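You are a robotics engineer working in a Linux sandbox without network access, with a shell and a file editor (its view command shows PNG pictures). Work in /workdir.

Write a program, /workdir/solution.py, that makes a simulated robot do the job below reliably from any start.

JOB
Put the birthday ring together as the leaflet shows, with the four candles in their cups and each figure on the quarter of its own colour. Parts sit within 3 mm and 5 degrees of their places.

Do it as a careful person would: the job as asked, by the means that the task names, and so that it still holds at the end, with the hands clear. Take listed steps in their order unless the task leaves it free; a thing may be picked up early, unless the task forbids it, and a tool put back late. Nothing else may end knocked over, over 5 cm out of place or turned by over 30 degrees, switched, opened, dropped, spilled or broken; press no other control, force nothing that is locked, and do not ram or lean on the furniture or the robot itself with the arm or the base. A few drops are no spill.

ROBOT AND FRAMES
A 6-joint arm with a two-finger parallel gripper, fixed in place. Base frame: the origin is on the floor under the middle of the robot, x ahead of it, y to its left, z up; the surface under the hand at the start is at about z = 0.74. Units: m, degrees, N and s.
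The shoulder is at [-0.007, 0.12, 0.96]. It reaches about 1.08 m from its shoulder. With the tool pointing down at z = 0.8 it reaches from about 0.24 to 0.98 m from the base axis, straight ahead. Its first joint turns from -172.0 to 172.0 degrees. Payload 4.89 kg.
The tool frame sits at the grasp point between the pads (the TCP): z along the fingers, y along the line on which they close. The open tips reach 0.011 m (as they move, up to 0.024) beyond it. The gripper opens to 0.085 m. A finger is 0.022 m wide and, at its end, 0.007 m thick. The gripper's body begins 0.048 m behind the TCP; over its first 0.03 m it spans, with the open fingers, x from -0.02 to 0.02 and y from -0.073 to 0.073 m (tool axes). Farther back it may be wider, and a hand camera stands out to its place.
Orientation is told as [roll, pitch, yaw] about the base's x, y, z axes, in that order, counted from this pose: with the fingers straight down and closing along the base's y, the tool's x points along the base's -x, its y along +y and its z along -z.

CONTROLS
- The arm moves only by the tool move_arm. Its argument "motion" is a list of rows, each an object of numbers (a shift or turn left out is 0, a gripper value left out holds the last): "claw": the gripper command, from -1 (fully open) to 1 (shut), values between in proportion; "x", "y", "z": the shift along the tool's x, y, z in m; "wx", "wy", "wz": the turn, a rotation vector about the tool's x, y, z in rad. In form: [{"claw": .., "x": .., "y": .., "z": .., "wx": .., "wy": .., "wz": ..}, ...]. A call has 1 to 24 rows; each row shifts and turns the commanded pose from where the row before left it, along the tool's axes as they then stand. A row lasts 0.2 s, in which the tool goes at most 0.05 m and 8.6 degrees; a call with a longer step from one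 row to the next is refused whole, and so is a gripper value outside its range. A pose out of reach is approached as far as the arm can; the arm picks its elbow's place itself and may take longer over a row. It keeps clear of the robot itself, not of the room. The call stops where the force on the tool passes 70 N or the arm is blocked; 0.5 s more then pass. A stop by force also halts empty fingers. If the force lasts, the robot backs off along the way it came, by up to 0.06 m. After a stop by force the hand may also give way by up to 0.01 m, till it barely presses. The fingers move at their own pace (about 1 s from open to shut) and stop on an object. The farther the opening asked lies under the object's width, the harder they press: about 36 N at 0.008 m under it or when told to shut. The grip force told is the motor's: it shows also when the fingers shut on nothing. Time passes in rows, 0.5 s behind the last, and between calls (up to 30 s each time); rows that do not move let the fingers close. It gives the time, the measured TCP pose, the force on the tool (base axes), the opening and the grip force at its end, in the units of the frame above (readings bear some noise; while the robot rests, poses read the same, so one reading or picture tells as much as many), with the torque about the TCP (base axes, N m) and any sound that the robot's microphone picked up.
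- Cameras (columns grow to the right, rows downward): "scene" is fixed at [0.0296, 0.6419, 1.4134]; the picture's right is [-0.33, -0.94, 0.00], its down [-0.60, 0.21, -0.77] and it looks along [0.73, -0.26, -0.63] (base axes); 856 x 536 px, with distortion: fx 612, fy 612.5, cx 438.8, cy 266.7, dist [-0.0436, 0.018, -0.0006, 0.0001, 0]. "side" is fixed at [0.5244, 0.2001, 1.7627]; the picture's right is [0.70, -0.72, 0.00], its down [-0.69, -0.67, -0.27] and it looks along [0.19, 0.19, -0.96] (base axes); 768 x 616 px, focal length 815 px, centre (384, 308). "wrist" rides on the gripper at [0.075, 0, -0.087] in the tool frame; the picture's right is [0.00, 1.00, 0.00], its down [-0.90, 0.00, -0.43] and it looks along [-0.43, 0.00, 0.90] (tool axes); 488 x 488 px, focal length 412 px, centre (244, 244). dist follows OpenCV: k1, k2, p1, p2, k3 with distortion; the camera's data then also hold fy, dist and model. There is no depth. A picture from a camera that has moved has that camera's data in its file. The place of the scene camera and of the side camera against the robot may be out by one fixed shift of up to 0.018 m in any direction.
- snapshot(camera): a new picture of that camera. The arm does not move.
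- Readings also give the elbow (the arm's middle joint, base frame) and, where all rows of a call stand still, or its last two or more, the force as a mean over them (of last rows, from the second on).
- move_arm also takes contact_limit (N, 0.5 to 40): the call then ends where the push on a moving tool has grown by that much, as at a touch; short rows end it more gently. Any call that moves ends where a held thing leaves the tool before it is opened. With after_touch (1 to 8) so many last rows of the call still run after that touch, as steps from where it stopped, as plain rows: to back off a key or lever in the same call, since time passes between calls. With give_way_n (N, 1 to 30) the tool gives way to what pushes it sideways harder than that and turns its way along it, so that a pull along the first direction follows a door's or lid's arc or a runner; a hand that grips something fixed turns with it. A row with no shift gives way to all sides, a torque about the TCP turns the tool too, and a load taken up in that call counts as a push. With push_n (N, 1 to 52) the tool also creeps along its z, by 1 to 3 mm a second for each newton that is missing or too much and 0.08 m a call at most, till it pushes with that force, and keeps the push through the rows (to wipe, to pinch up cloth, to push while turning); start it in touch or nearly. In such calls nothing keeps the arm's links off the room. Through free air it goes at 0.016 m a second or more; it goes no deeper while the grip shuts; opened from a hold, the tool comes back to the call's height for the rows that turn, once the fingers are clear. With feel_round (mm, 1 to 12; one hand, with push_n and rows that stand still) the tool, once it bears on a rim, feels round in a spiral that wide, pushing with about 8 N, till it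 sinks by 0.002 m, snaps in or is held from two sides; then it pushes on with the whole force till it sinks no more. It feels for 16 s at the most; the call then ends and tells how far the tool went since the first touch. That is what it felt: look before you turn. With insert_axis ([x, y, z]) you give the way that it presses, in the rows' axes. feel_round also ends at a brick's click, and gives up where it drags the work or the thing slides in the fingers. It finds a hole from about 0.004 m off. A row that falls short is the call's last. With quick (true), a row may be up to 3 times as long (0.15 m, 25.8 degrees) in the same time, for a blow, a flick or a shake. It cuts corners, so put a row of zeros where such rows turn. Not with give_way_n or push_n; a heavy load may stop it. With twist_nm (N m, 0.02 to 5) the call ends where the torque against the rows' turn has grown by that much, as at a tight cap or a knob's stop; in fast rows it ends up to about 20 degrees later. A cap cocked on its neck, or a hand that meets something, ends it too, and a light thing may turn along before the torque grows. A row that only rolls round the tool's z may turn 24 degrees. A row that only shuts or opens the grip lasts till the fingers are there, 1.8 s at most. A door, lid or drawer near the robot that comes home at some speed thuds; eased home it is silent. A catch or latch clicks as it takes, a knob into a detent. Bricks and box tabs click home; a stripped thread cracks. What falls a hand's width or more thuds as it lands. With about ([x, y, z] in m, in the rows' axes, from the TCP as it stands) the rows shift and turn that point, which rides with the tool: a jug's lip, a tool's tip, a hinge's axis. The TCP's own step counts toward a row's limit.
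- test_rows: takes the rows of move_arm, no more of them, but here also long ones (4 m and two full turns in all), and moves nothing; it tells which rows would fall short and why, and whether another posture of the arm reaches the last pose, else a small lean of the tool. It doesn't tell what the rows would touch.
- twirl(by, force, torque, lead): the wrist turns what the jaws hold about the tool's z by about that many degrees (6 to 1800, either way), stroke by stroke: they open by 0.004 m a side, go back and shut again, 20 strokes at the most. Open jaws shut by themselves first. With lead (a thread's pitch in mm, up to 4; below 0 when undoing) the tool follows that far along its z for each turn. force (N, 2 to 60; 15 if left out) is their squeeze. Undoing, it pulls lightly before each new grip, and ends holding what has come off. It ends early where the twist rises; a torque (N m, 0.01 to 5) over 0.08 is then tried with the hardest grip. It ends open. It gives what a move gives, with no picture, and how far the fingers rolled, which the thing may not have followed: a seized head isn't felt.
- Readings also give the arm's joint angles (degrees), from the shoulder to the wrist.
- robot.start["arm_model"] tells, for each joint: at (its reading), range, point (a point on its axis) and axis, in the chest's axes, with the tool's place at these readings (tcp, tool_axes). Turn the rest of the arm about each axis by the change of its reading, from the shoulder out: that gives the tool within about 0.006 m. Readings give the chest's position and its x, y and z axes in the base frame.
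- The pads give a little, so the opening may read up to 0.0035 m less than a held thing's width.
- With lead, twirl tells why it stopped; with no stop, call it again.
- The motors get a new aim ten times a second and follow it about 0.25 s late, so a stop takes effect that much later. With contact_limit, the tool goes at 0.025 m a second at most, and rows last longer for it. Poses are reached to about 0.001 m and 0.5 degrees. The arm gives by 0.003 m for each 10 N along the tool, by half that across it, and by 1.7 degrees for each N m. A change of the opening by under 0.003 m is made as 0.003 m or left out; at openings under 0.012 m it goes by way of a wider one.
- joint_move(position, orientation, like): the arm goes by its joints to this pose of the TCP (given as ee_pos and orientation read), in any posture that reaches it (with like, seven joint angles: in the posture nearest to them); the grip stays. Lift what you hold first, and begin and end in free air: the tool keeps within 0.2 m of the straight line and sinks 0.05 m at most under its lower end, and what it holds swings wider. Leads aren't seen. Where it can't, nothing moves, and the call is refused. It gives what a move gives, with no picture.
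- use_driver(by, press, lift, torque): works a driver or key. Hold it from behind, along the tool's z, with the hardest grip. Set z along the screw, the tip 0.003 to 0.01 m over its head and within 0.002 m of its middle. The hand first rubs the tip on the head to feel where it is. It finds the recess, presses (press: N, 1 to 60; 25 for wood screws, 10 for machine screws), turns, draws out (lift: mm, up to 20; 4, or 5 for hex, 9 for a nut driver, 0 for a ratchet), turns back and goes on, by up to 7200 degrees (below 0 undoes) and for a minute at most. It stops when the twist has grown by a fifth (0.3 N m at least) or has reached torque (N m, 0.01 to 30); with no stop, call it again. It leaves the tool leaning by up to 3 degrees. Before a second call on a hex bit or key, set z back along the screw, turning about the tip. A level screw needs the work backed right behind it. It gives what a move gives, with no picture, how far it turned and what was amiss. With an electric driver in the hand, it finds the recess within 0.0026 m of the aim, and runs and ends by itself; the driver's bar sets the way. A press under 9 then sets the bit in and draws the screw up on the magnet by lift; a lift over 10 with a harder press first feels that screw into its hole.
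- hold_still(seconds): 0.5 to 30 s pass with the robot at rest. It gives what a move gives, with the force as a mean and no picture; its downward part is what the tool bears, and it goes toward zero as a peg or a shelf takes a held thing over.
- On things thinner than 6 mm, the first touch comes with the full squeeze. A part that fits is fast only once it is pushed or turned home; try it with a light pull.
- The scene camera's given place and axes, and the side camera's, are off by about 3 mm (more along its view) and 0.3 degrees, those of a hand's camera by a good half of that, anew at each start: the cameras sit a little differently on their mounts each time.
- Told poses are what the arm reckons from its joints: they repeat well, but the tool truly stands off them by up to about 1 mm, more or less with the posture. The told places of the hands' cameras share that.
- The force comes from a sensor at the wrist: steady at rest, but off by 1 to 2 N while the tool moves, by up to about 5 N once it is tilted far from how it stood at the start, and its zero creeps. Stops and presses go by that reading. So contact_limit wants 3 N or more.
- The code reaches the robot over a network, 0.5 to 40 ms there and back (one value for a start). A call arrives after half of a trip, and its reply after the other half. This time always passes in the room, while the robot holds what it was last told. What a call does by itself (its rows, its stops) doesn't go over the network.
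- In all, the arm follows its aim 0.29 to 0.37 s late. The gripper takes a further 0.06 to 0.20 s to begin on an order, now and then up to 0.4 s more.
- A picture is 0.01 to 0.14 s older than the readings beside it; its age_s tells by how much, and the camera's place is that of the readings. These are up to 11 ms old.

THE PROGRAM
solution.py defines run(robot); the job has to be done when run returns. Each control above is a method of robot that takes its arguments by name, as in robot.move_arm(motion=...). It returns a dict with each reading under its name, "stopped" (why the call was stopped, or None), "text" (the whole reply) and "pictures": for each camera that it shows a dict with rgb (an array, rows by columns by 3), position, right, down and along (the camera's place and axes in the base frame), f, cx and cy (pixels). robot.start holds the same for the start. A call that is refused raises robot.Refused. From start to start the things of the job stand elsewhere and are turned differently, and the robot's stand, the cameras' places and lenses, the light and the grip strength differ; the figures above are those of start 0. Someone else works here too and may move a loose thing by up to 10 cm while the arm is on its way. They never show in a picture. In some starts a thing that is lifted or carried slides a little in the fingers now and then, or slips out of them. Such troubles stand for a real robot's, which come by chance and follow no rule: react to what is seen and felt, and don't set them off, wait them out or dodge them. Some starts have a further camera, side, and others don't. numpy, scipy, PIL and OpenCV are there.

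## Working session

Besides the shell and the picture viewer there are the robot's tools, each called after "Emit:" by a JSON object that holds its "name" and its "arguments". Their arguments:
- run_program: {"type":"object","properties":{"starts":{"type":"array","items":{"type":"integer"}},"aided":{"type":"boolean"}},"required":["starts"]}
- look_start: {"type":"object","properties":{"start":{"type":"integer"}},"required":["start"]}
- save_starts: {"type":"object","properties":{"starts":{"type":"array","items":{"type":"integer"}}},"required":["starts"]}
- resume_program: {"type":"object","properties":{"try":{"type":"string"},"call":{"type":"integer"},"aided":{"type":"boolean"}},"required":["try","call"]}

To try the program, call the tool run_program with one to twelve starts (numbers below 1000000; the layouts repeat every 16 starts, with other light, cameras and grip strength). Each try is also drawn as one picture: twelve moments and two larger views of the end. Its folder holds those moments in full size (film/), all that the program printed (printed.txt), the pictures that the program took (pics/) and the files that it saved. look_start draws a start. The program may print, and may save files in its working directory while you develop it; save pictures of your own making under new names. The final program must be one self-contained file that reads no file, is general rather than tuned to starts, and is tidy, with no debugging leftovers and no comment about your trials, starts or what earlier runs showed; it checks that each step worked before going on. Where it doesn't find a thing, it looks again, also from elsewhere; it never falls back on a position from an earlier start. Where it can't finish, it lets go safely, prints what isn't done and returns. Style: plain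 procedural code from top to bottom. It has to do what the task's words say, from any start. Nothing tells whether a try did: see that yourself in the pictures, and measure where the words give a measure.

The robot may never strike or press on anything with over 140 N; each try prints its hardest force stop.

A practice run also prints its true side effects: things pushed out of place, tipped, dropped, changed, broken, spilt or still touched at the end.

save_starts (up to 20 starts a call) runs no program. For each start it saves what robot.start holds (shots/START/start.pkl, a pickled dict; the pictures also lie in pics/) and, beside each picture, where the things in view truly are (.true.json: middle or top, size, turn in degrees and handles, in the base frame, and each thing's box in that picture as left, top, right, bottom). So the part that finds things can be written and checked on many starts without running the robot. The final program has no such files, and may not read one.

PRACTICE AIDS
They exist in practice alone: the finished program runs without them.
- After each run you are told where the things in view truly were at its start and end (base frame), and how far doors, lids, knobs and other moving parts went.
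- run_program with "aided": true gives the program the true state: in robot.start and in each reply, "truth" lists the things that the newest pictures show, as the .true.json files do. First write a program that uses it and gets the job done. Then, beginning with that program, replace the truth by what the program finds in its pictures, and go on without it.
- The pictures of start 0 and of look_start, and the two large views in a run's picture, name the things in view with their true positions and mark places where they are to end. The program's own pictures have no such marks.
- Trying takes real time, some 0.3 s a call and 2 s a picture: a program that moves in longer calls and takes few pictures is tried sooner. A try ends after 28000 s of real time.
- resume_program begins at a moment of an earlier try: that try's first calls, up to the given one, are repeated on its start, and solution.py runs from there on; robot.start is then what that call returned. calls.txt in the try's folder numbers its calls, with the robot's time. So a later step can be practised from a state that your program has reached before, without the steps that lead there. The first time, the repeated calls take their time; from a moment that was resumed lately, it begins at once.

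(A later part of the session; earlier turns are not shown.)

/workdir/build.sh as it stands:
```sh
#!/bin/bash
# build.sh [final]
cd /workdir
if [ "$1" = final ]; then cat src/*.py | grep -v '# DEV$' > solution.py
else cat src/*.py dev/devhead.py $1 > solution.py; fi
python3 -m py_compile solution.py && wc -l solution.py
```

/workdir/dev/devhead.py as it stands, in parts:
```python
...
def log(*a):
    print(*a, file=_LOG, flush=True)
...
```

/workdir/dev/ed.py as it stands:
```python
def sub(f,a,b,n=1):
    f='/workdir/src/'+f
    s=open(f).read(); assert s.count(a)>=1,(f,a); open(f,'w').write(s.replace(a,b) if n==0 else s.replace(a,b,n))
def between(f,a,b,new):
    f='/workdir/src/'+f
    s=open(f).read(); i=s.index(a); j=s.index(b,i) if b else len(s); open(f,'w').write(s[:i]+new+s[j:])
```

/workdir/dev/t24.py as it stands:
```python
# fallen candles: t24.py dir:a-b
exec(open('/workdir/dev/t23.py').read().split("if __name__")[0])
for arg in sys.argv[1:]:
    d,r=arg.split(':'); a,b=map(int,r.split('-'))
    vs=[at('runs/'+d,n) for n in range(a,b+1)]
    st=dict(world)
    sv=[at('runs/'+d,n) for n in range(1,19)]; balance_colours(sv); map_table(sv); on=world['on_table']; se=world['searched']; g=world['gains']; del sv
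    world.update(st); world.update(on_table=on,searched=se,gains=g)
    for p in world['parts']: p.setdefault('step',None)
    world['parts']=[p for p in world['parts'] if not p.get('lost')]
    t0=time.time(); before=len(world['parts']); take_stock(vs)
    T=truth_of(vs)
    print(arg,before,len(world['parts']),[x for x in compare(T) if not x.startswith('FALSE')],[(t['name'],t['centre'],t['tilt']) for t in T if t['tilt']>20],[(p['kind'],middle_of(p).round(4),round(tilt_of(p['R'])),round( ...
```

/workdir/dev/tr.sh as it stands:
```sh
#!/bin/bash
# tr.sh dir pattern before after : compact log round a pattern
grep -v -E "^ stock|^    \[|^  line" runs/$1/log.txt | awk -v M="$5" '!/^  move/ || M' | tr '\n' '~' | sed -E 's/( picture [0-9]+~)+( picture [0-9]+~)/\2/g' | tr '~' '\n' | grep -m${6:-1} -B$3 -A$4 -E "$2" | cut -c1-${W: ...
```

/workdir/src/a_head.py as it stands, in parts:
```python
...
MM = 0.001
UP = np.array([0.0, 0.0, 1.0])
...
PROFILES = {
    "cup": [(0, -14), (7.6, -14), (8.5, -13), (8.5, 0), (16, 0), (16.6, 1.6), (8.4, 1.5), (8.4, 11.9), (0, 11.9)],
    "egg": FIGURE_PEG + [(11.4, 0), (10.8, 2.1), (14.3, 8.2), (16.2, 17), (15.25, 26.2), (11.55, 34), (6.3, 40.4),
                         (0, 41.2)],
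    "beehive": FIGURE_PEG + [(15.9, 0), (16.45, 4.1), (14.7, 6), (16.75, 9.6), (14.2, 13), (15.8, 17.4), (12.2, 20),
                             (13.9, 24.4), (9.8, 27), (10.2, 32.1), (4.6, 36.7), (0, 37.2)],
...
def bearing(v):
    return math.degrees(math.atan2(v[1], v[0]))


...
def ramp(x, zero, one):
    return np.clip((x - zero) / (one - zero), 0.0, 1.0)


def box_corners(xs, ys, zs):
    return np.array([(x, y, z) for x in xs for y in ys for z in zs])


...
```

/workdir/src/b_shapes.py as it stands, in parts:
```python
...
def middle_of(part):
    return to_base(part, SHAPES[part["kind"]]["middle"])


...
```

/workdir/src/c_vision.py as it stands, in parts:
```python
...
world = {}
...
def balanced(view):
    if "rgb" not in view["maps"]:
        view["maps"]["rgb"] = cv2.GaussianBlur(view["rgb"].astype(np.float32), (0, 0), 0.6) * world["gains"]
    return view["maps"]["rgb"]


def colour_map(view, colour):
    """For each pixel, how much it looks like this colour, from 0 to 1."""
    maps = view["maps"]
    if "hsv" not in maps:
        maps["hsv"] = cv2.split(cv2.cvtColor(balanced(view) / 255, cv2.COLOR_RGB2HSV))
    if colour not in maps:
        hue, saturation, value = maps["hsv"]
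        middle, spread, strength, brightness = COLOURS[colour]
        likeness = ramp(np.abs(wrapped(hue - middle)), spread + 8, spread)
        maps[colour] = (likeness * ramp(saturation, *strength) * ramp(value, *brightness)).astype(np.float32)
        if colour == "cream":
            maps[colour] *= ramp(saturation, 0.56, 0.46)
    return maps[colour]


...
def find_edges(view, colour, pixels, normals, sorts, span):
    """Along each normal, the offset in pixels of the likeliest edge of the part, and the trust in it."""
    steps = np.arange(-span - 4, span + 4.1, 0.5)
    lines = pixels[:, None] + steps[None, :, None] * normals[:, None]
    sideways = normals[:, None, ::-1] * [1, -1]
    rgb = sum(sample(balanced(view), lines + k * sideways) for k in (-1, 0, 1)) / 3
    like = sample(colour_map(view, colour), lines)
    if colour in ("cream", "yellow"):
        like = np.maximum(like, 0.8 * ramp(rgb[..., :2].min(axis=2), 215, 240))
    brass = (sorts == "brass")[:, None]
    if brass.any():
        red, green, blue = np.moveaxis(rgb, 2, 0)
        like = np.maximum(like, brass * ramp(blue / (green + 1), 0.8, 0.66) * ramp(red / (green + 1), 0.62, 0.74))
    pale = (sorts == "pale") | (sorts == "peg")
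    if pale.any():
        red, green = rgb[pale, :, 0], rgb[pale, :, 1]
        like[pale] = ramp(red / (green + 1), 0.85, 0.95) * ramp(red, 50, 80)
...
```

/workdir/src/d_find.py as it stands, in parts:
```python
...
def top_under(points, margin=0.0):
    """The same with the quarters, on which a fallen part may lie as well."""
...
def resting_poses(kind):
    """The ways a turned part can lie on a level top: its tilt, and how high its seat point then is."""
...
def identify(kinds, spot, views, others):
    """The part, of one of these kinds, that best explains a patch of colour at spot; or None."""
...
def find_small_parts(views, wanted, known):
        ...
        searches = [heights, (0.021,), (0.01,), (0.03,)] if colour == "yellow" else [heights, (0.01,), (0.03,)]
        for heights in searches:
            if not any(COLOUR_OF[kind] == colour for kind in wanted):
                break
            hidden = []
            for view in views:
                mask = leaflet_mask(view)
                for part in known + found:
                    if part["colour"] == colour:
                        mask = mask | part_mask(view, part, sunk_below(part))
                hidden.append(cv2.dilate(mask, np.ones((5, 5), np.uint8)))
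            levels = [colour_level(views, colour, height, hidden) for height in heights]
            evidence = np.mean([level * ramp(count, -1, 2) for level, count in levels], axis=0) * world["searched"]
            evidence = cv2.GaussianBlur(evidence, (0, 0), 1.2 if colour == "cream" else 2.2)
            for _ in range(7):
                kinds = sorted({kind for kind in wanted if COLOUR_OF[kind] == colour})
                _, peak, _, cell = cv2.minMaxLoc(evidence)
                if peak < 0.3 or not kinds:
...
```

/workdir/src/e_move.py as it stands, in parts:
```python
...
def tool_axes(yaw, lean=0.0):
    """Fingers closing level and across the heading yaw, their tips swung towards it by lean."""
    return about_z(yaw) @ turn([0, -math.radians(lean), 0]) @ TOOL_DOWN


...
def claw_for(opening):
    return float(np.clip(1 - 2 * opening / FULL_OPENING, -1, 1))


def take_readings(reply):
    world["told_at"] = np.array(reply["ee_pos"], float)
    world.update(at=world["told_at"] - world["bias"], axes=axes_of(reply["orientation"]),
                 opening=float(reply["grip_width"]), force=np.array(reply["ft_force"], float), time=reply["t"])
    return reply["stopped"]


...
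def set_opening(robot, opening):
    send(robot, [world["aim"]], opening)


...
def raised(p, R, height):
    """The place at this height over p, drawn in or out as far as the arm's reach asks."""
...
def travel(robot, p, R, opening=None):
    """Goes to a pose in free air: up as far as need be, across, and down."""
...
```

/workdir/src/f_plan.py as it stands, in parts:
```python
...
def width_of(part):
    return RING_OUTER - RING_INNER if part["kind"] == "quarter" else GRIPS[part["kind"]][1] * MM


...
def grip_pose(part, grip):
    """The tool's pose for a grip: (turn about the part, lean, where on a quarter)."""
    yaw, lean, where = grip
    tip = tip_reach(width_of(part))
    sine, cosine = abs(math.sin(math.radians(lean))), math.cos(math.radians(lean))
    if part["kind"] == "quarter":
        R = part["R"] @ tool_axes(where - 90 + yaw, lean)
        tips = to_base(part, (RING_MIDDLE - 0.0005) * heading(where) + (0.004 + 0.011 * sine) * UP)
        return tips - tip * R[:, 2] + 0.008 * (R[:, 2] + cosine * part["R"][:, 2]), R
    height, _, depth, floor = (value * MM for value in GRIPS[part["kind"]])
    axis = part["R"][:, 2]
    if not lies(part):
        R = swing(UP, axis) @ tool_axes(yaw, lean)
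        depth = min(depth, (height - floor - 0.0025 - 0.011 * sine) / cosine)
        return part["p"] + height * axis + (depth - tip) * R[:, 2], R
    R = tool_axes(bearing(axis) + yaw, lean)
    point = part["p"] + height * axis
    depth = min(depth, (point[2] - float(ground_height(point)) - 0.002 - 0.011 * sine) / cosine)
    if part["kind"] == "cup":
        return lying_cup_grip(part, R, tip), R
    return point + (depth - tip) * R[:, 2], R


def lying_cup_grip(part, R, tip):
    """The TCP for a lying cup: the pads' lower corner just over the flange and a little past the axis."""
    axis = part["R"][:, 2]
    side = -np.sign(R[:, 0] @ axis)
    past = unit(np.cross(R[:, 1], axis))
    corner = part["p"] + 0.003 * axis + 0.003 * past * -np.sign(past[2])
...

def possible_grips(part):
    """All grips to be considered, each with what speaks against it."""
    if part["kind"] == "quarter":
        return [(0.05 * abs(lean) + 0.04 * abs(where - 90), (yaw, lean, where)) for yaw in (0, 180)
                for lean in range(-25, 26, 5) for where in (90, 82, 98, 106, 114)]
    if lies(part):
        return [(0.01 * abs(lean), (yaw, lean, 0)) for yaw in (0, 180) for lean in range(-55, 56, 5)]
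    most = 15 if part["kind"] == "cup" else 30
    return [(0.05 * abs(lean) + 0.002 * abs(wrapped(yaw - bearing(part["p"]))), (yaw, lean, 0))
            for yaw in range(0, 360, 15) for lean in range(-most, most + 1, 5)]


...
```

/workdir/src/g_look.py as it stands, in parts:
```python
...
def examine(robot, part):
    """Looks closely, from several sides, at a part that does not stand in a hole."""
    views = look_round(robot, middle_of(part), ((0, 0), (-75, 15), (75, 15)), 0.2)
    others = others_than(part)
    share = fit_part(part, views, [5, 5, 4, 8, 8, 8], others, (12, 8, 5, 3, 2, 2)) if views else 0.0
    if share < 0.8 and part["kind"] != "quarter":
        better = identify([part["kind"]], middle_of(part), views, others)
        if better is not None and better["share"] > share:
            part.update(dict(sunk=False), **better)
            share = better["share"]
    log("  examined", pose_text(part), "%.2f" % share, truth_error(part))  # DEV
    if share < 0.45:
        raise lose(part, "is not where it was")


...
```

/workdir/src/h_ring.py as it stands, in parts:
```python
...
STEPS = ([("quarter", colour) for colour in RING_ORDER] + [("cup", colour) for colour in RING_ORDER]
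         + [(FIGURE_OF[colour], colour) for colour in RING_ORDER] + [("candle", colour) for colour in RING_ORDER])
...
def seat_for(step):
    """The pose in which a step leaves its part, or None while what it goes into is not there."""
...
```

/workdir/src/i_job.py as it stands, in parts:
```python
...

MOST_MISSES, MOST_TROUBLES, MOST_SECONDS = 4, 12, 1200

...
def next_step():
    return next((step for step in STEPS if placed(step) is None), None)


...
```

View /workdir/v/a.png

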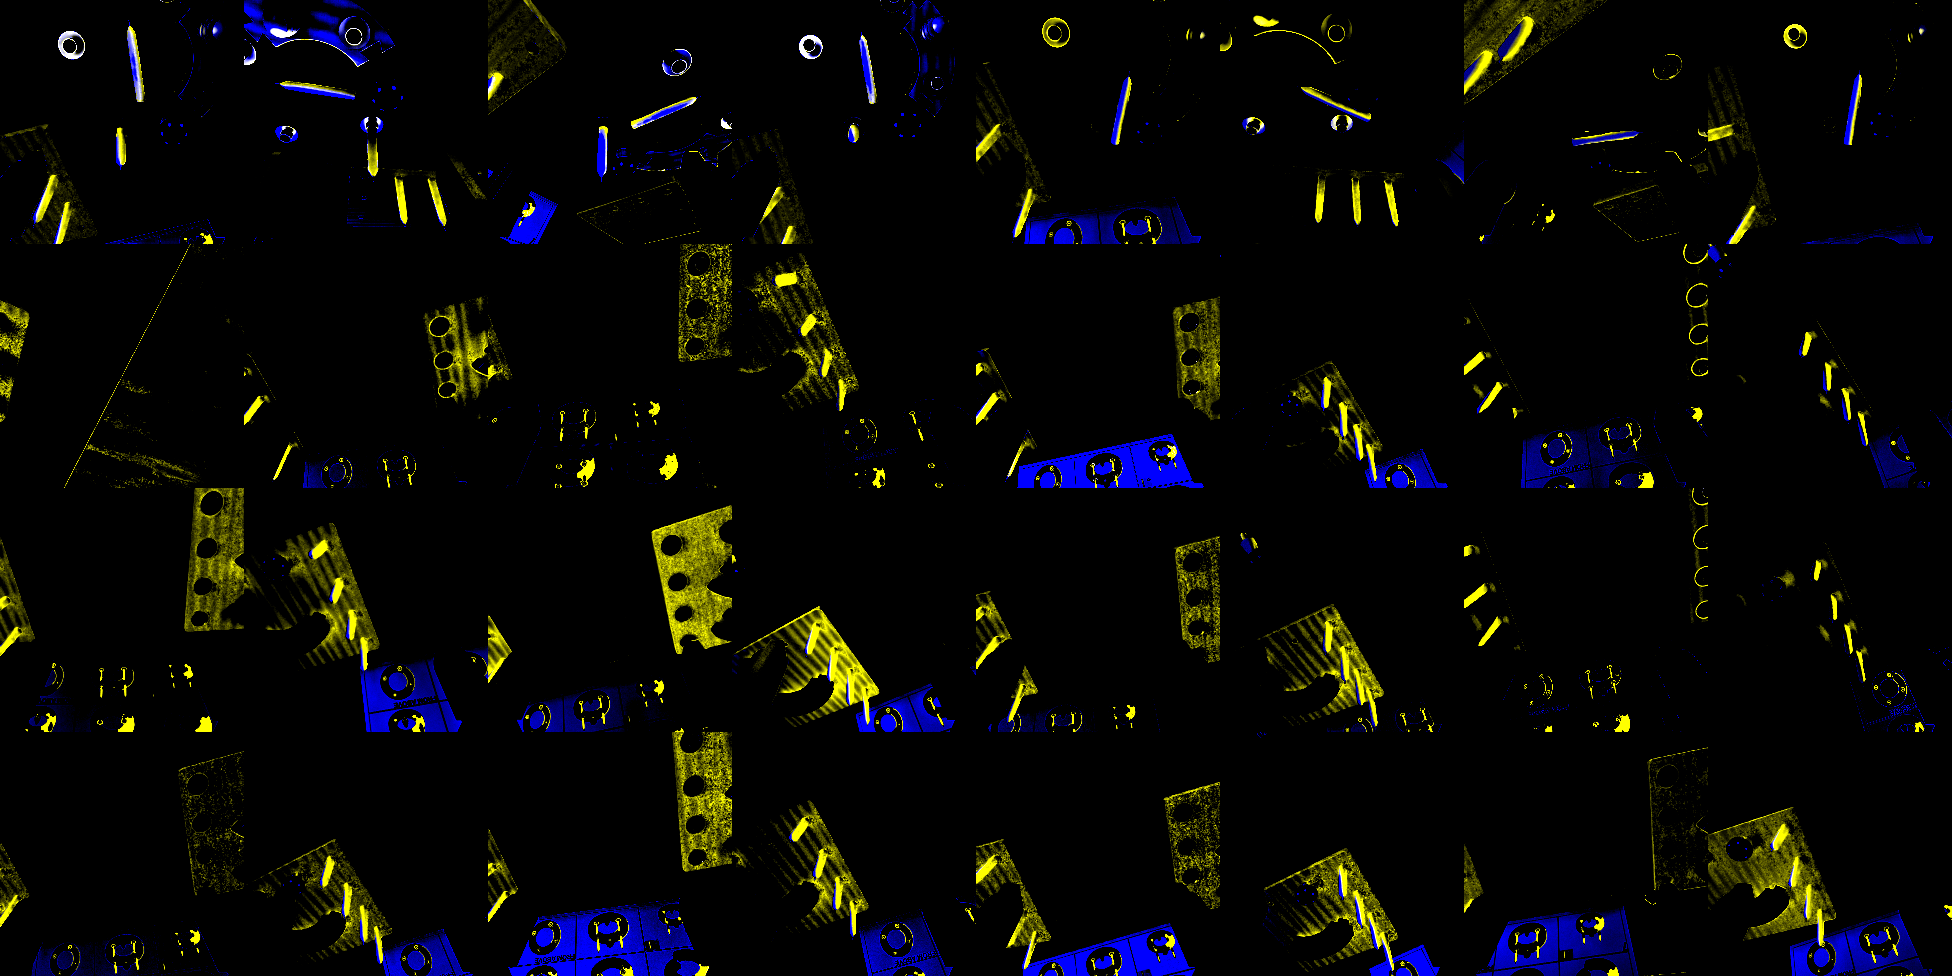

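```bash
cd /workdir && python3 - <<'E'
exec(open('/workdir/dev/ed.py').read())
sub('c_vision.py','''            maps[colour] *= ramp(saturation, 0.56, 0.46)
''','''            glaring = ramp(balanced(view)[..., :2].min(axis=2), 205, 230)
            maps[colour] = np.maximum(maps[colour], glaring) * ramp(saturation, 0.56, 0.46)
''')
sub('c_vision.py','''    if colour in ("cream", "yellow"):
        like''','''    if colour == "yellow":
        like''')
sub('d_find.py','''                    if part["colour"] == colour:
''','''                    if part["colour"] == colour or part["kind"] == "cup":
''')
E
(timeout 500 python3 dev/t23.py runs/014_start{0,4,9,11} runs/015_start{1,2,7,8,10,12,14,15,25,100} > /tmp/t23.txt 2>&1 &) ; timeout 500 python3 dev/t24.py 013_start3:170-173 013_start3:174-191 013_start13:95-98 013_start13:99-116 013_start6:91-94 013_start6:150-153 013_start6:154-171 2>&1 | tail -20; sleep 45; cat /tmp/t23.txt
```

```text
013_start3:170-173 14 16 [] [('birthday candle', [0.524, 0.33, 0.746], 90)] [('candle', array([0.5248, 0.332 , 0.7462]), 89, np.float32(0.81))] 1s
013_start3:174-191 14 16 ['MISS candle [0.524, 0.33, 0.746] t90'] [('birthday candle', [0.524, 0.33, 0.746], 90)] [('candle', array([0.5168, 0.3241, 0.7608]), 81, np.float32(0.98))] 3s
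013_start13:95-98 15 16 [] [('birthday candle', [0.624, 0.393, 0.768], 91)] [('candle', array([0.6228, 0.3926, 0.7673]), 91, np.float32(0.94))] 2s
013_start13:99-116 15 16 [] [('birthday candle', [0.624, 0.393, 0.768], 91)] [('candle', array([0.6222, 0.3927, 0.7683]), 91, np.float32(0.99))] 2s
013_start6:91-94 15 16 [] [] [] 1s
013_start6:150-153 14 16 [] [('birthday candle', [0.682, 0.286, 0.762], 71), ('birthday candle', [0.822, 0.257, 0.746], 90)] [('candle', array([0.6825, 0.2867, 0.7616]), 72, np.float32(0.89)), ('candle', array([0.8221, 0.2569, 0.7461]), 90, np.float32(0.87))] 3s
013_start6:154-171 15 16 [] [('birthday candle', [0.682, 0.286, 0.762], 71), ('birthday candle', [0.822, 0.257, 0.746], 90)] [('candle', array([0.8219, 0.2568, 0.7465]), 91, np.float32(0.87)), ('candle', array([0.6824, 0.2866, 0.7623]), 72, np.float32(0.98))] 2s
runs/014_start0 [] 5s
runs/014_start4 [] 4s
runs/014_start9 [] 6s
runs/014_start11 [] 4s
runs/015_start1 [] 3s
runs/015_start2 [] 5s
runs/015_start7 [] 4s
runs/015_start8 [] 3s
runs/015_start10 [] 3s
runs/015_start12 ['MISS candle [0.967, 0.279, 0.794] t0', 'FALSE candle [0.971 0.28  0.748] 0.82 t0'] 5s
runs/015_start14 [] 5s
runs/015_start15 [] 3s
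```

```bash
cd /workdir && tail -3 /tmp/t23.txt && grep -n "glaring" src/*.py && python3 - <<'E'
exec(open('/workdir/dev/lab.py').read())
for k in PROFILES: print(k,[(round(t,1),round(h*1000,1)) for t,h in resting_poses(k)])
E
W=230 dev/tr.sh 015_start25 TROUBLE 14 3 "" 2
```

```text
runs/015_start15 [] 3s
runs/015_start25 [] 5s
runs/015_start100 ['toadstool 0.71 t85/74'] 3s
src/c_vision.py:66:            glaring = ramp(balanced(view)[..., :2].min(axis=2), 205, 230)
src/c_vision.py:67:            maps[colour] = np.maximum(maps[colour], glaring) * ramp(saturation, 0.56, 0.46)
cup [(60.0, 13.9), (128.5, 14.0), (180.0, 11.9)]
egg [(63.8, 10.2), (70.5, 10.7), (77.8, 12.2), (95.9, 17.9), (115.4, 25.0), (129.4, 30.5)]
beehive [(50.0, 12.2), (96.9, 17.8), (105.2, 19.8), (115.7, 23.1), (140.6, 31.3)]
spruce [(60.0, 10.8), (101.4, 19.9), (106.1, 21.8), (119.4, 30.0)]
toadstool [(61.0, 10.7), (74.5, 11.8), (98.9, 22.6), (126.6, 33.2), (155.4, 40.5)]
candle [(90.1, 6.3), (116.3, 38.9)]
  refit blue quarter p [0.5964 0.249  0.74  ] tilt 0.0 yaw -145.08 share 0.98 seen 1036 moved [ 0.14 -1.44 -0.  ] TRUE err [-0.5 -1.  -0. ] tilt 0 yaw -145.0
  refit toadstool p [0.8533 0.1254 0.759 ] tilt 0.0 yaw -107.61 share 0.92 seen 651 moved [-0.04 -0.09 -0.  ] TRUE err [-0.7 -0.6  0.3] tilt 0 yaw -45.0
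  refit beehive p [0.4122 0.5674 0.759 ] tilt 0.0 yaw -79.73 share 0.88 seen 943 moved [ 0.04 -0.16  0.  ] TRUE err [ 0.2 -0.6 -0.4] tilt 0 yaw -45.0
  refit cup p [0.5086 0.2299 0.762 ] tilt 0.0 yaw -117.04 share 0.96 seen 362 moved [ 0.41 -0.31  0.  ] TRUE err [-0.4 -0.1 -0.1] tilt 0 yaw -78.0
  refit cup p [0.5772 0.3372 0.762 ] tilt 0.0 yaw -143.46 share 0.84 seen 436 moved [ 1.24 -0.37  0.  ] TRUE err [ 0.2 -0.8 -0.1] tilt 0 yaw -167.0
  refit cup p [0.6841 0.2688 0.762 ] tilt 0.0 yaw -130.71 share 1.00 seen 518 moved [ 1.   -1.35  0.  ] TRUE err [-0.9 -0.2 -0. ] tilt 0 yaw -77.0
  refit spruce p [0.9179 0.0619 0.759 ] tilt 0.0 yaw -164.27 share 0.94 seen 714 moved [ 0.59 -0.29  0.  ] TRUE err [-0.1 -0.1  0.6] tilt 0 yaw -45.0
  refit egg p [0.472  0.5068 0.759 ] tilt 0.0 yaw -177.15 share 0.92 seen 593 moved [ 0.06 -0.21 -0.  ] TRUE err [ 0.  -1.2  0.6] tilt 0 yaw -45.0
  refit candle p [0.7956 0.1777 0.759 ] tilt 0.0 yaw 95.43 share 0.96 seen 690 moved [0.2  0.06 0.  ] TRUE err [-0.4 -0.3  0. ] tilt 0 yaw -45.0
  refit candle p [0.8408 0.2231 0.759 ] tilt 0.0 yaw 82.24 share 0.97 seen 572 moved [0.2 0.1 0. ] TRUE err [-0.2  0.1  0. ] tilt 0 yaw -45.0
  refit candle p [0.8862 0.2685 0.759 ] tilt 0.0 yaw 98.22 share 0.97 seen 634 moved [0.11 0.11 0.  ] TRUE err [-0.8 -0.5  0. ] tilt 0 yaw -45.0
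  refit candle p [0.9317 0.3138 0.759 ] tilt 0.0 yaw 81.45 share 0.97 seen 479 moved [0.13 0.11 0.  ] TRUE err [-0.3 -0.2  0. ] tilt 0 yaw -45.0
  refit green quarter p [0.5962 0.2497 0.74  ] tilt 0.0 yaw 125.34 share 0.90 seen 694 moved [ 0.32 -0.33  0.  ] TRUE err [-0.4 -0.8 -0. ] tilt 0 yaw 125.0
  seat cup p [0.6158 0.1611 0.762 ] tilt 0.0 yaw 0.00 share 0.00 seen 532 [0. 0. 0.] TRUE err [ 46.8 -80.9 -37.1] tilt 1 yaw -78.0
TROUBLE there was no part in sight for the cup on the blue quarter 637.9
TROUBLE row 1 steps farther than a row can; nothing moved 644.7
TROUBLE row 1 steps farther than a row can; nothing moved 646.9
TROUBLE row 1 steps farther than a row can; nothing moved 649.1
TROUBLE row 1 steps farther than a row can; nothing moved 651.2
```

```bash
cd /workdir && python3 - <<'E'
exec(open('/workdir/dev/ed.py').read())
between('f_plan.py','''    R = tool_axes(bearing(axis) + yaw, lean)
''','def possible_grips','''    R = tool_axes(bearing(axis) + yaw, lean)
    if part["kind"] == "cup" and axis @ R[:, 2] > 0:
        axis = -axis
    edge = -math.copysign(0.011, R[:, 0] @ axis) * R[:, 0]
    corner = edge + depth * R[:, 2]
    corner *= min(1.0, (height - floor - 0.002) / max(-corner @ axis, 1e-6))
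    tips = part["p"] + (height + where * MM) * axis + corner - edge
    ends = tips + box_corners((-0.011, 0.011), np.array([-0.5, 0, 0.5]) * (width_of(part) + 0.03), (0,)) @ R.T
    too_deep = np.max(top_under(ends) + 0.002 - ends[:, 2]) / cosine
    return tips - (tip + np.clip(too_deep, 0.0, corner @ R[:, 2] - 0.002)) * R[:, 2], R


''')
sub('f_plan.py','''(turn about the part, lean, where on a quarter)."""''','''(turn about the part, lean, where along it).

    On a lying part, the pads' foremost corner stays clear of what goes into the hole.
    """''')
sub('f_plan.py','''        return [(0.01 * abs(lean), (yaw, lean, 0)) for yaw in (0, 180) for lean in range(-55, 56, 5)]
''','''        places = (0, 12, -14, -28) if part["kind"] == "candle" else (0,)
        return [(0.01 * abs(lean) + 0.01 * abs(where), (yaw, lean, where)) for yaw in (0, 180)
                for lean in range(-55, 56, 5) for where in places]
''')
sub('g_look.py','''    if share < 0.8 and part["kind"] != "quarter":
        better = identify([part["kind"]], middle_of(part), views, others)
        if better is not None and better["share"] > share:
''','''    if part["kind"] != "quarter":
        better = identify([part["kind"]], middle_of(part), views, others)
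        if better is not None and better["share"] > share - 0.05 * better.get("sunk", False):
''')
sub('i_job.py','12, 1200','12, 1900')
E
cat > dev/x_drop.py <<'E'

# simulated slips: a few picks a try lose their part, at the end of the lift or on the way
_rng = [None]
_real_pick_up = pick_up
_dropped = []
def pick_up(robot, part, grip):
    _real_pick_up(robot, part, grip)
    if _rng[0] is None:
        _rng[0] = np.random.default_rng(int(robot.start["pictures"]["wrist"]["rgb"].sum()) % 100000)
        world["drop_steps"] = [STEPS[4 * k + int(_rng[0].integers(4))] for k in DROP_GROUPS]
    step = next_step()
    if step in world["drop_steps"] and step not in _dropped:
        _dropped.append(step)
        share = float(_rng[0].choice(DROP_SHARES))
        p, R = world["aim"]
        goal = seat_for(step)["p"]
        q = p + share * (goal - p) * [1, 1, 0] + 0.015 * UP
        if share > 0:
            q[2] += 0.03
        travel(robot, raised(q, R, 0.0), R)
        log("DROP", step, share, world["at"].round(3))
        print("DROP", step, share)
        w = world["held_width"]
        kick = _rng[0].normal(size=2) * 0.004
        rows = [dict(claw=claw_for(w + 0.008), x=kick[0], y=kick[1])] + [dict(x=kick[0], y=kick[1])] * 2 + [dict(z=-0.004)] * 3
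        take_readings(robot.move_arm(motion=rows))
        world["aim"] = (world["at"], world["axes"])
        set_opening(robot, w - 0.006)
DROP_GROUPS, DROP_SHARES = (1, 2, 3), (0, 0, 0.3, 0.6, 0.9)
E
./build.sh dev/x_drop.py
```

```text
1984 solution.py
```

Emit:
{"name": "run_program", "arguments": {"starts": [25,9,3,5,6,13], "aided": true}}

```text
start 25: the program ran to its end; ended at 1300 s after 748 calls; force stops 0; side effects: none; picture: runs/017_start25/film.png
truly, at the start (base frame, m): ring quarter middle [0.772, 0.427, 0.751], turned -56.0 degrees; candle cup middle [0.532, 0.443, 0.758], turned -45.0 degrees; birthday candle middle [0.796, 0.178, 0.794], turned -45.0 degrees; wooden toadstool middle [0.854, 0.126, 0.773], turned -45.0 degrees; ring quarter middle [0.502, 0.594, 0.77], turned -45.0 degrees; candle cup middle [0.577, 0.488, 0.758], turned -45.0 degrees; birthday candle middle [0.841, 0.223, 0.794], turned -45.0 degrees; wooden beehive middle [0.412, 0.568, 0.771], turned -45.0 degrees; ring quarter middle [0.982, 0.183, 0.77], turned -45.0 degrees; candle cup middle [0.622, 0.533, 0.758], turned -45.0 degrees; birthday candle middle [0.887, 0.269, 0.794], turned -45.0 degrees; wooden spruce middle [0.918, 0.062, 0.782], turned -45.0 degrees; ring quarter middle [0.566, 0.658, 0.77], turned -45.0 degrees; candle cup middle [0.708, 0.619, 0.753], turned -39.0 degrees; birthday candle middle [0.932, 0.314, 0.794], turned -45.0 degrees; wooden egg middle [0.472, 0.508, 0.772], turned -45.0 degrees
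truly, at the end (base frame, m): ring quarter middle [0.662, 0.297, 0.751], turned -56.0 degrees; candle cup middle [0.507, 0.231, 0.761], turned -78.0 degrees; birthday candle middle [0.508, 0.231, 0.801], turned -48.0 degrees; wooden toadstool middle [0.644, 0.327, 0.776], turned 178.0 degrees; ring quarter middle [0.549, 0.318, 0.751], turned 35.0 degrees; candle cup middle [0.615, 0.162, 0.761], turned 28.0 degrees; birthday candle middle [0.684, 0.27, 0.801], turned -48.0 degrees; wooden beehive middle [0.519, 0.3, 0.774], turned -138.0 degrees; ring quarter middle [0.529, 0.205, 0.751], turned 125.0 degrees; candle cup middle [0.576, 0.34, 0.761], turned -168.0 degrees; birthday candle middle [0.576, 0.34, 0.801], turned -120.0 degrees; wooden spruce middle [0.547, 0.175, 0.785], turned -2.0 degrees; ring quarter middle [0.642, 0.184, 0.751], turned -145.0 degrees; candle cup middle [0.684, 0.27, 0.761], turned -56.0 degrees; birthday candle middle [0.615, 0.162, 0.801], turned 42.0 degrees; wooden egg middle [0.672, 0.202, 0.776], turned 57.0 degrees
DROP ('cup', 'green') 0.6
Trouble: the cup slipped out of the fingers.
Trouble: there was no part in sight for the cup on the blue quarter.
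Trouble: there was no part in sight for the cup on the blue quarter.
DROP ('spruce', 'green') 0.9
Trouble: the spruce slipped out of the fingers.
DROP ('candle', 'yellow') 0.0
Trouble: the candle slipped out of the fingers.
The ring is finished.

start 9: the program ran to its end; ended at 1040 s after 552 calls; force stops 0; side effects: none; picture: runs/017_start9/film.png
truly, at the start (base frame, m): ring quarter middle [0.772, 0.427, 0.751], turned -56.0 degrees; candle cup middle [0.532, 0.443, 0.758], turned -45.0 degrees; birthday candle middle [0.796, 0.178, 0.794], turned -45.0 degrees; wooden toadstool middle [0.854, 0.126, 0.773], turned -45.0 degrees; ring quarter middle [0.502, 0.594, 0.77], turned -45.0 degrees; candle cup middle [0.577, 0.488, 0.758], turned -45.0 degrees; birthday candle middle [0.841, 0.223, 0.794], turned -45.0 degrees; wooden beehive middle [0.412, 0.568, 0.771], turned -45.0 degrees; ring quarter middle [0.982, 0.183, 0.77], turned -45.0 degrees; candle cup middle [0.622, 0.533, 0.758], turned -45.0 degrees; birthday candle middle [0.887, 0.269, 0.794], turned -45.0 degrees; wooden spruce middle [0.918, 0.062, 0.782], turned -45.0 degrees; ring quarter middle [0.566, 0.658, 0.77], turned -45.0 degrees; candle cup middle [0.708, 0.619, 0.753], turned -39.0 degrees; birthday candle middle [0.932, 0.314, 0.794], turned -45.0 degrees; wooden egg middle [0.472, 0.508, 0.772], turned -45.0 degrees
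truly, at the end (base frame, m): ring quarter middle [0.662, 0.297, 0.751], turned -56.0 degrees; candle cup middle [0.613, 0.164, 0.761], turned 12.0 degrees; birthday candle middle [0.506, 0.233, 0.801], turned -48.0 degrees; wooden toadstool middle [0.645, 0.327, 0.776], turned 176.0 degrees; ring quarter middle [0.55, 0.319, 0.751], turned 34.0 degrees; candle cup middle [0.507, 0.233, 0.761], turned -78.0 degrees; birthday candle middle [0.683, 0.27, 0.801], turned -48.0 degrees; wooden beehive middle [0.52, 0.302, 0.774], turned -139.0 degrees; ring quarter middle [0.528, 0.206, 0.751], turned 124.0 degrees; candle cup middle [0.577, 0.34, 0.761], turned -148.0 degrees; birthday candle middle [0.577, 0.34, 0.801], turned -105.0 degrees; wooden spruce middle [0.546, 0.176, 0.785], turned 12.0 degrees; ring quarter middle [0.64, 0.185, 0.751], turned -146.0 degrees; candle cup middle [0.683, 0.27, 0.761], turned -57.0 degrees; birthday candle middle [0.613, 0.164, 0.801], turned 41.0 degrees; wooden egg middle [0.67, 0.203, 0.776], turned -130.0 degrees
DROP ('cup', 'yellow') 0.6
Trouble: the cup slipped out of the fingers.
Trouble: the cup was not free for the fingers.
DROP ('egg', 'blue') 0.3
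Trouble: the egg slipped out of the fingers.
DROP ('candle', 'yellow') 0.0
Trouble: the candle slipped out of the fingers.
The ring is finished.

start 3: the program ran to its end; ended at 969 s after 526 calls; force stops 0; side effects: none; picture: runs/017_start3/film.png
truly, at the start (base frame, m): ring quarter middle [0.705, 0.516, 0.751], turned -52.0 degrees; candle cup middle [0.452, 0.513, 0.758], turned -47.0 degrees; birthday candle middle [0.703, 0.262, 0.794], turned -45.0 degrees; wooden toadstool middle [0.761, 0.21, 0.773], turned -45.0 degrees; ring quarter middle [0.427, 0.666, 0.77], turned -47.0 degrees; candle cup middle [0.499, 0.557, 0.758], turned -47.0 degrees; birthday candle middle [0.748, 0.308, 0.794], turned -45.0 degrees; wooden beehive middle [0.336, 0.642, 0.771], turned -47.0 degrees; ring quarter middle [0.889, 0.268, 0.77], turned -45.0 degrees; candle cup middle [0.545, 0.601, 0.758], turned -47.0 degrees; birthday candle middle [0.793, 0.353, 0.794], turned -45.0 degrees; wooden spruce middle [0.826, 0.147, 0.782], turned -45.0 degrees; ring quarter middle [0.492, 0.728, 0.77], turned -47.0 degrees; candle cup middle [0.592, 0.645, 0.758], turned -47.0 degrees; birthday candle middle [0.838, 0.399, 0.794], turned -45.0 degrees; wooden egg middle [0.394, 0.58, 0.772], turned -47.0 degrees
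truly, at the end (base frame, m): ring quarter middle [0.575, 0.387, 0.751], turned -52.0 degrees; candle cup middle [0.536, 0.25, 0.761], turned 174.0 degrees; birthday candle middle [0.487, 0.424, 0.801], turned -135.0 degrees; wooden toadstool middle [0.555, 0.415, 0.776], turned -179.0 degrees; ring quarter middle [0.461, 0.401, 0.751], turned 38.0 degrees; candle cup middle [0.424, 0.313, 0.761], turned -76.0 degrees; birthday candle middle [0.537, 0.25, 0.801], turned 47.0 degrees; wooden beehive middle [0.432, 0.382, 0.774], turned -136.0 degrees; ring quarter middle [0.448, 0.287, 0.751], turned 128.0 degrees; candle cup middle [0.487, 0.424, 0.761], turned -164.0 degrees; birthday candle middle [0.424, 0.313, 0.801], turned -67.0 degrees; wooden spruce middle [0.467, 0.259, 0.785], turned 1.0 degrees; ring quarter middle [0.562, 0.274, 0.751], turned -142.0 degrees; candle cup middle [0.598, 0.361, 0.761], turned -75.0 degrees; birthday candle middle [0.597, 0.361, 0.801], turned -58.0 degrees; wooden egg middle [0.59, 0.293, 0.776], turned 71.0 degrees
DROP ('cup', 'blue') 0.3
Trouble: the cup slipped out of the fingers.
DROP ('egg', 'blue') 0.3
Trouble: the egg slipped out of the fingers.
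DROP ('candle', 'green') 0.3
Trouble: the candle slipped out of the fingers.
The ring is finished.

start 5: the program ran to its end; ended at 940 s after 523 calls; force stops 0; side effects: none; picture: runs/017_start5/film.png
truly, at the start (base frame, m): ring quarter middle [0.794, 0.523, 0.751], turned -37.0 degrees; candle cup middle [0.567, 0.478, 0.758], turned -45.0 degrees; birthday candle middle [0.806, 0.232, 0.794], turned -47.0 degrees; wooden toadstool middle [0.862, 0.177, 0.773], turned -47.0 degrees; ring quarter middle [0.538, 0.63, 0.77], turned -45.0 degrees; candle cup middle [0.612, 0.523, 0.758], turned -45.0 degrees; birthday candle middle [0.853, 0.275, 0.794], turned -47.0 degrees; wooden beehive middle [0.447, 0.603, 0.771], turned -45.0 degrees; ring quarter middle [0.992, 0.229, 0.77], turned -47.0 degrees; candle cup middle [0.657, 0.569, 0.758], turned -45.0 degrees; birthday candle middle [0.9, 0.319, 0.794], turned -47.0 degrees; wooden spruce middle [0.923, 0.111, 0.782], turned -47.0 degrees; ring quarter middle [0.601, 0.694, 0.77], turned -45.0 degrees; candle cup middle [0.703, 0.614, 0.758], turned -45.0 degrees; birthday candle middle [0.947, 0.362, 0.794], turned -47.0 degrees; wooden egg middle [0.507, 0.543, 0.772], turned -45.0 degrees
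truly, at the end (base frame, m): ring quarter middle [0.666, 0.353, 0.751], turned -37.0 degrees; candle cup middle [0.664, 0.21, 0.761], turned 30.0 degrees; birthday candle middle [0.695, 0.334, 0.801], turned 149.0 degrees; wooden toadstool middle [0.64, 0.376, 0.776], turned -166.0 degrees; ring quarter middle [0.552, 0.337, 0.751], turned 53.0 degrees; candle cup middle [0.54, 0.242, 0.761], turned -59.0 degrees; birthday candle middle [0.571, 0.366, 0.801], turned -121.0 degrees; wooden beehive middle [0.53, 0.311, 0.774], turned -82.0 degrees; ring quarter middle [0.569, 0.224, 0.751], turned 143.0 degrees; candle cup middle [0.571, 0.366, 0.761], turned -89.0 degrees; birthday candle middle [0.54, 0.242, 0.801], turned -31.0 degrees; wooden spruce middle [0.595, 0.201, 0.785], turned 28.0 degrees; ring quarter middle [0.682, 0.239, 0.751], turned -127.0 degrees; candle cup middle [0.695, 0.334, 0.761], turned -60.0 degrees; birthday candle middle [0.664, 0.21, 0.801], turned -48.0 degrees; wooden egg middle [0.705, 0.266, 0.776], turned 76.0 degrees
DROP ('cup', 'yellow') 0.0
Trouble: the cup slipped out of the fingers.
DROP ('beehive', 'yellow') 0.3
Trouble: the beehive slipped out of the fingers.
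DROP ('candle', 'blue') 0.3
Trouble: the candle slipped out of the fingers.
The ring is finished.

start 6: the program ran to its end; ended at 897 s after 471 calls; force stops 0; side effects: none; picture: runs/017_start6/film.png
truly, at the start (base frame, m): ring quarter middle [0.841, 0.426, 0.751], turned -27.0 degrees; candle cup middle [0.567, 0.478, 0.758], turned -45.0 degrees; birthday candle middle [0.823, 0.211, 0.794], turned -46.0 degrees; wooden toadstool middle [0.88, 0.158, 0.773], turned -46.0 degrees; ring quarter middle [0.538, 0.63, 0.77], turned -45.0 degrees; candle cup middle [0.612, 0.523, 0.758], turned -45.0 degrees; birthday candle middle [0.869, 0.256, 0.794], turned -46.0 degrees; wooden beehive middle [0.448, 0.603, 0.771], turned -45.0 degrees; ring quarter middle [1.009, 0.213, 0.77], turned -46.0 degrees; candle cup middle [0.658, 0.569, 0.758], turned -45.0 degrees; birthday candle middle [0.915, 0.3, 0.794], turned -46.0 degrees; wooden spruce middle [0.943, 0.093, 0.782], turned -46.0 degrees; ring quarter middle [0.601, 0.693, 0.77], turned -45.0 degrees; candle cup middle [0.703, 0.614, 0.758], turned -45.0 degrees; birthday candle middle [0.961, 0.345, 0.794], turned -46.0 degrees; wooden egg middle [0.508, 0.543, 0.772], turned -45.0 degrees
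truly, at the end (base frame, m): ring quarter middle [0.673, 0.355, 0.751], turned -28.0 degrees; candle cup middle [0.693, 0.215, 0.761], turned 41.0 degrees; birthday candle middle [0.705, 0.341, 0.801], turned 158.0 degrees; wooden toadstool middle [0.644, 0.374, 0.776], turned -157.0 degrees; ring quarter middle [0.564, 0.321, 0.751], turned 63.0 degrees; candle cup middle [0.566, 0.225, 0.761], turned -51.0 degrees; birthday candle middle [0.577, 0.353, 0.801], turned -78.0 degrees; wooden beehive middle [0.545, 0.292, 0.774], turned -109.0 degrees; ring quarter middle [0.598, 0.212, 0.751], turned 153.0 degrees; candle cup middle [0.577, 0.353, 0.761], turned -139.0 degrees; birthday candle middle [0.566, 0.225, 0.801], turned -19.0 degrees; wooden spruce middle [0.627, 0.194, 0.785], turned 25.0 degrees; ring quarter middle [0.707, 0.246, 0.751], turned -118.0 degrees; candle cup middle [0.705, 0.341, 0.761], turned 132.0 degrees; birthday candle middle [0.693, 0.215, 0.801], turned 68.0 degrees; wooden egg middle [0.725, 0.275, 0.776], turned 83.0 degrees
DROP ('cup', 'red') 0.0
Trouble: the cup slipped out of the fingers.
DROP ('spruce', 'green') 0.6
Trouble: the spruce slipped out of the fingers.
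DROP ('candle', 'yellow') 0.0
Trouble: the candle slipped out of the fingers.
The ring is finished.

start 13: the program ran to its end; ended at 1026 s after 535 calls; force stops 0; side effects: none; picture: runs/017_start13/film.png
truly, at the start (base frame, m): ring quarter middle [0.665, 0.473, 0.751], turned -60.0 degrees; candle cup middle [0.421, 0.483, 0.758], turned -47.0 degrees; birthday candle middle [0.693, 0.21, 0.794], turned -46.0 degrees; wooden toadstool middle [0.75, 0.156, 0.773], turned -46.0 degrees; ring quarter middle [0.397, 0.636, 0.77], turned -47.0 degrees; candle cup middle [0.468, 0.526, 0.758], turned -47.0 degrees; birthday candle middle [0.739, 0.254, 0.794], turned -46.0 degrees; wooden beehive middle [0.306, 0.613, 0.771], turned -47.0 degrees; ring quarter middle [0.879, 0.211, 0.77], turned -46.0 degrees; candle cup middle [0.515, 0.57, 0.758], turned -47.0 degrees; birthday candle middle [0.785, 0.299, 0.794], turned -46.0 degrees; wooden spruce middle [0.813, 0.092, 0.782], turned -46.0 degrees; ring quarter middle [0.464, 0.697, 0.77], turned -47.0 degrees; candle cup middle [0.562, 0.613, 0.758], turned -47.0 degrees; birthday candle middle [0.831, 0.343, 0.794], turned -46.0 degrees; wooden egg middle [0.364, 0.55, 0.772], turned -47.0 degrees
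truly, at the end (base frame, m): ring quarter middle [0.637, 0.402, 0.751], turned -60.0 degrees; candle cup middle [0.579, 0.272, 0.761], turned -44.0 degrees; birthday candle middle [0.657, 0.374, 0.801], turned 126.0 degrees; wooden toadstool middle [0.622, 0.433, 0.776], turned 40.0 degrees; ring quarter middle [0.526, 0.432, 0.751], turned 30.0 degrees; candle cup middle [0.477, 0.35, 0.761], turned -84.0 degrees; birthday candle middle [0.579, 0.272, 0.801], turned 44.0 degrees; wooden beehive middle [0.495, 0.417, 0.774], turned -145.0 degrees; ring quarter middle [0.497, 0.321, 0.751], turned 120.0 degrees; candle cup middle [0.555, 0.452, 0.761], turned -176.0 degrees; birthday candle middle [0.555, 0.452, 0.801], turned -143.0 degrees; wooden spruce middle [0.511, 0.29, 0.785], turned 7.0 degrees; ring quarter middle [0.607, 0.291, 0.751], turned -150.0 degrees; candle cup middle [0.656, 0.374, 0.761], turned 95.0 degrees; birthday candle middle [0.477, 0.35, 0.801], turned -54.0 degrees; wooden egg middle [0.638, 0.306, 0.776], turned 36.0 degrees
DROP ('cup', 'blue') 0.6
Trouble: the cup slipped out of the fingers.
Trouble: the cup did not come between the fingers.
DROP ('toadstool', 'red') 0.6
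Trouble: the toadstool slipped out of the fingers.
DROP ('candle', 'yellow') 0.3
Trouble: the candle slipped out of the fingers.
Trouble: the candle did not go home.
The ring is finished.
```

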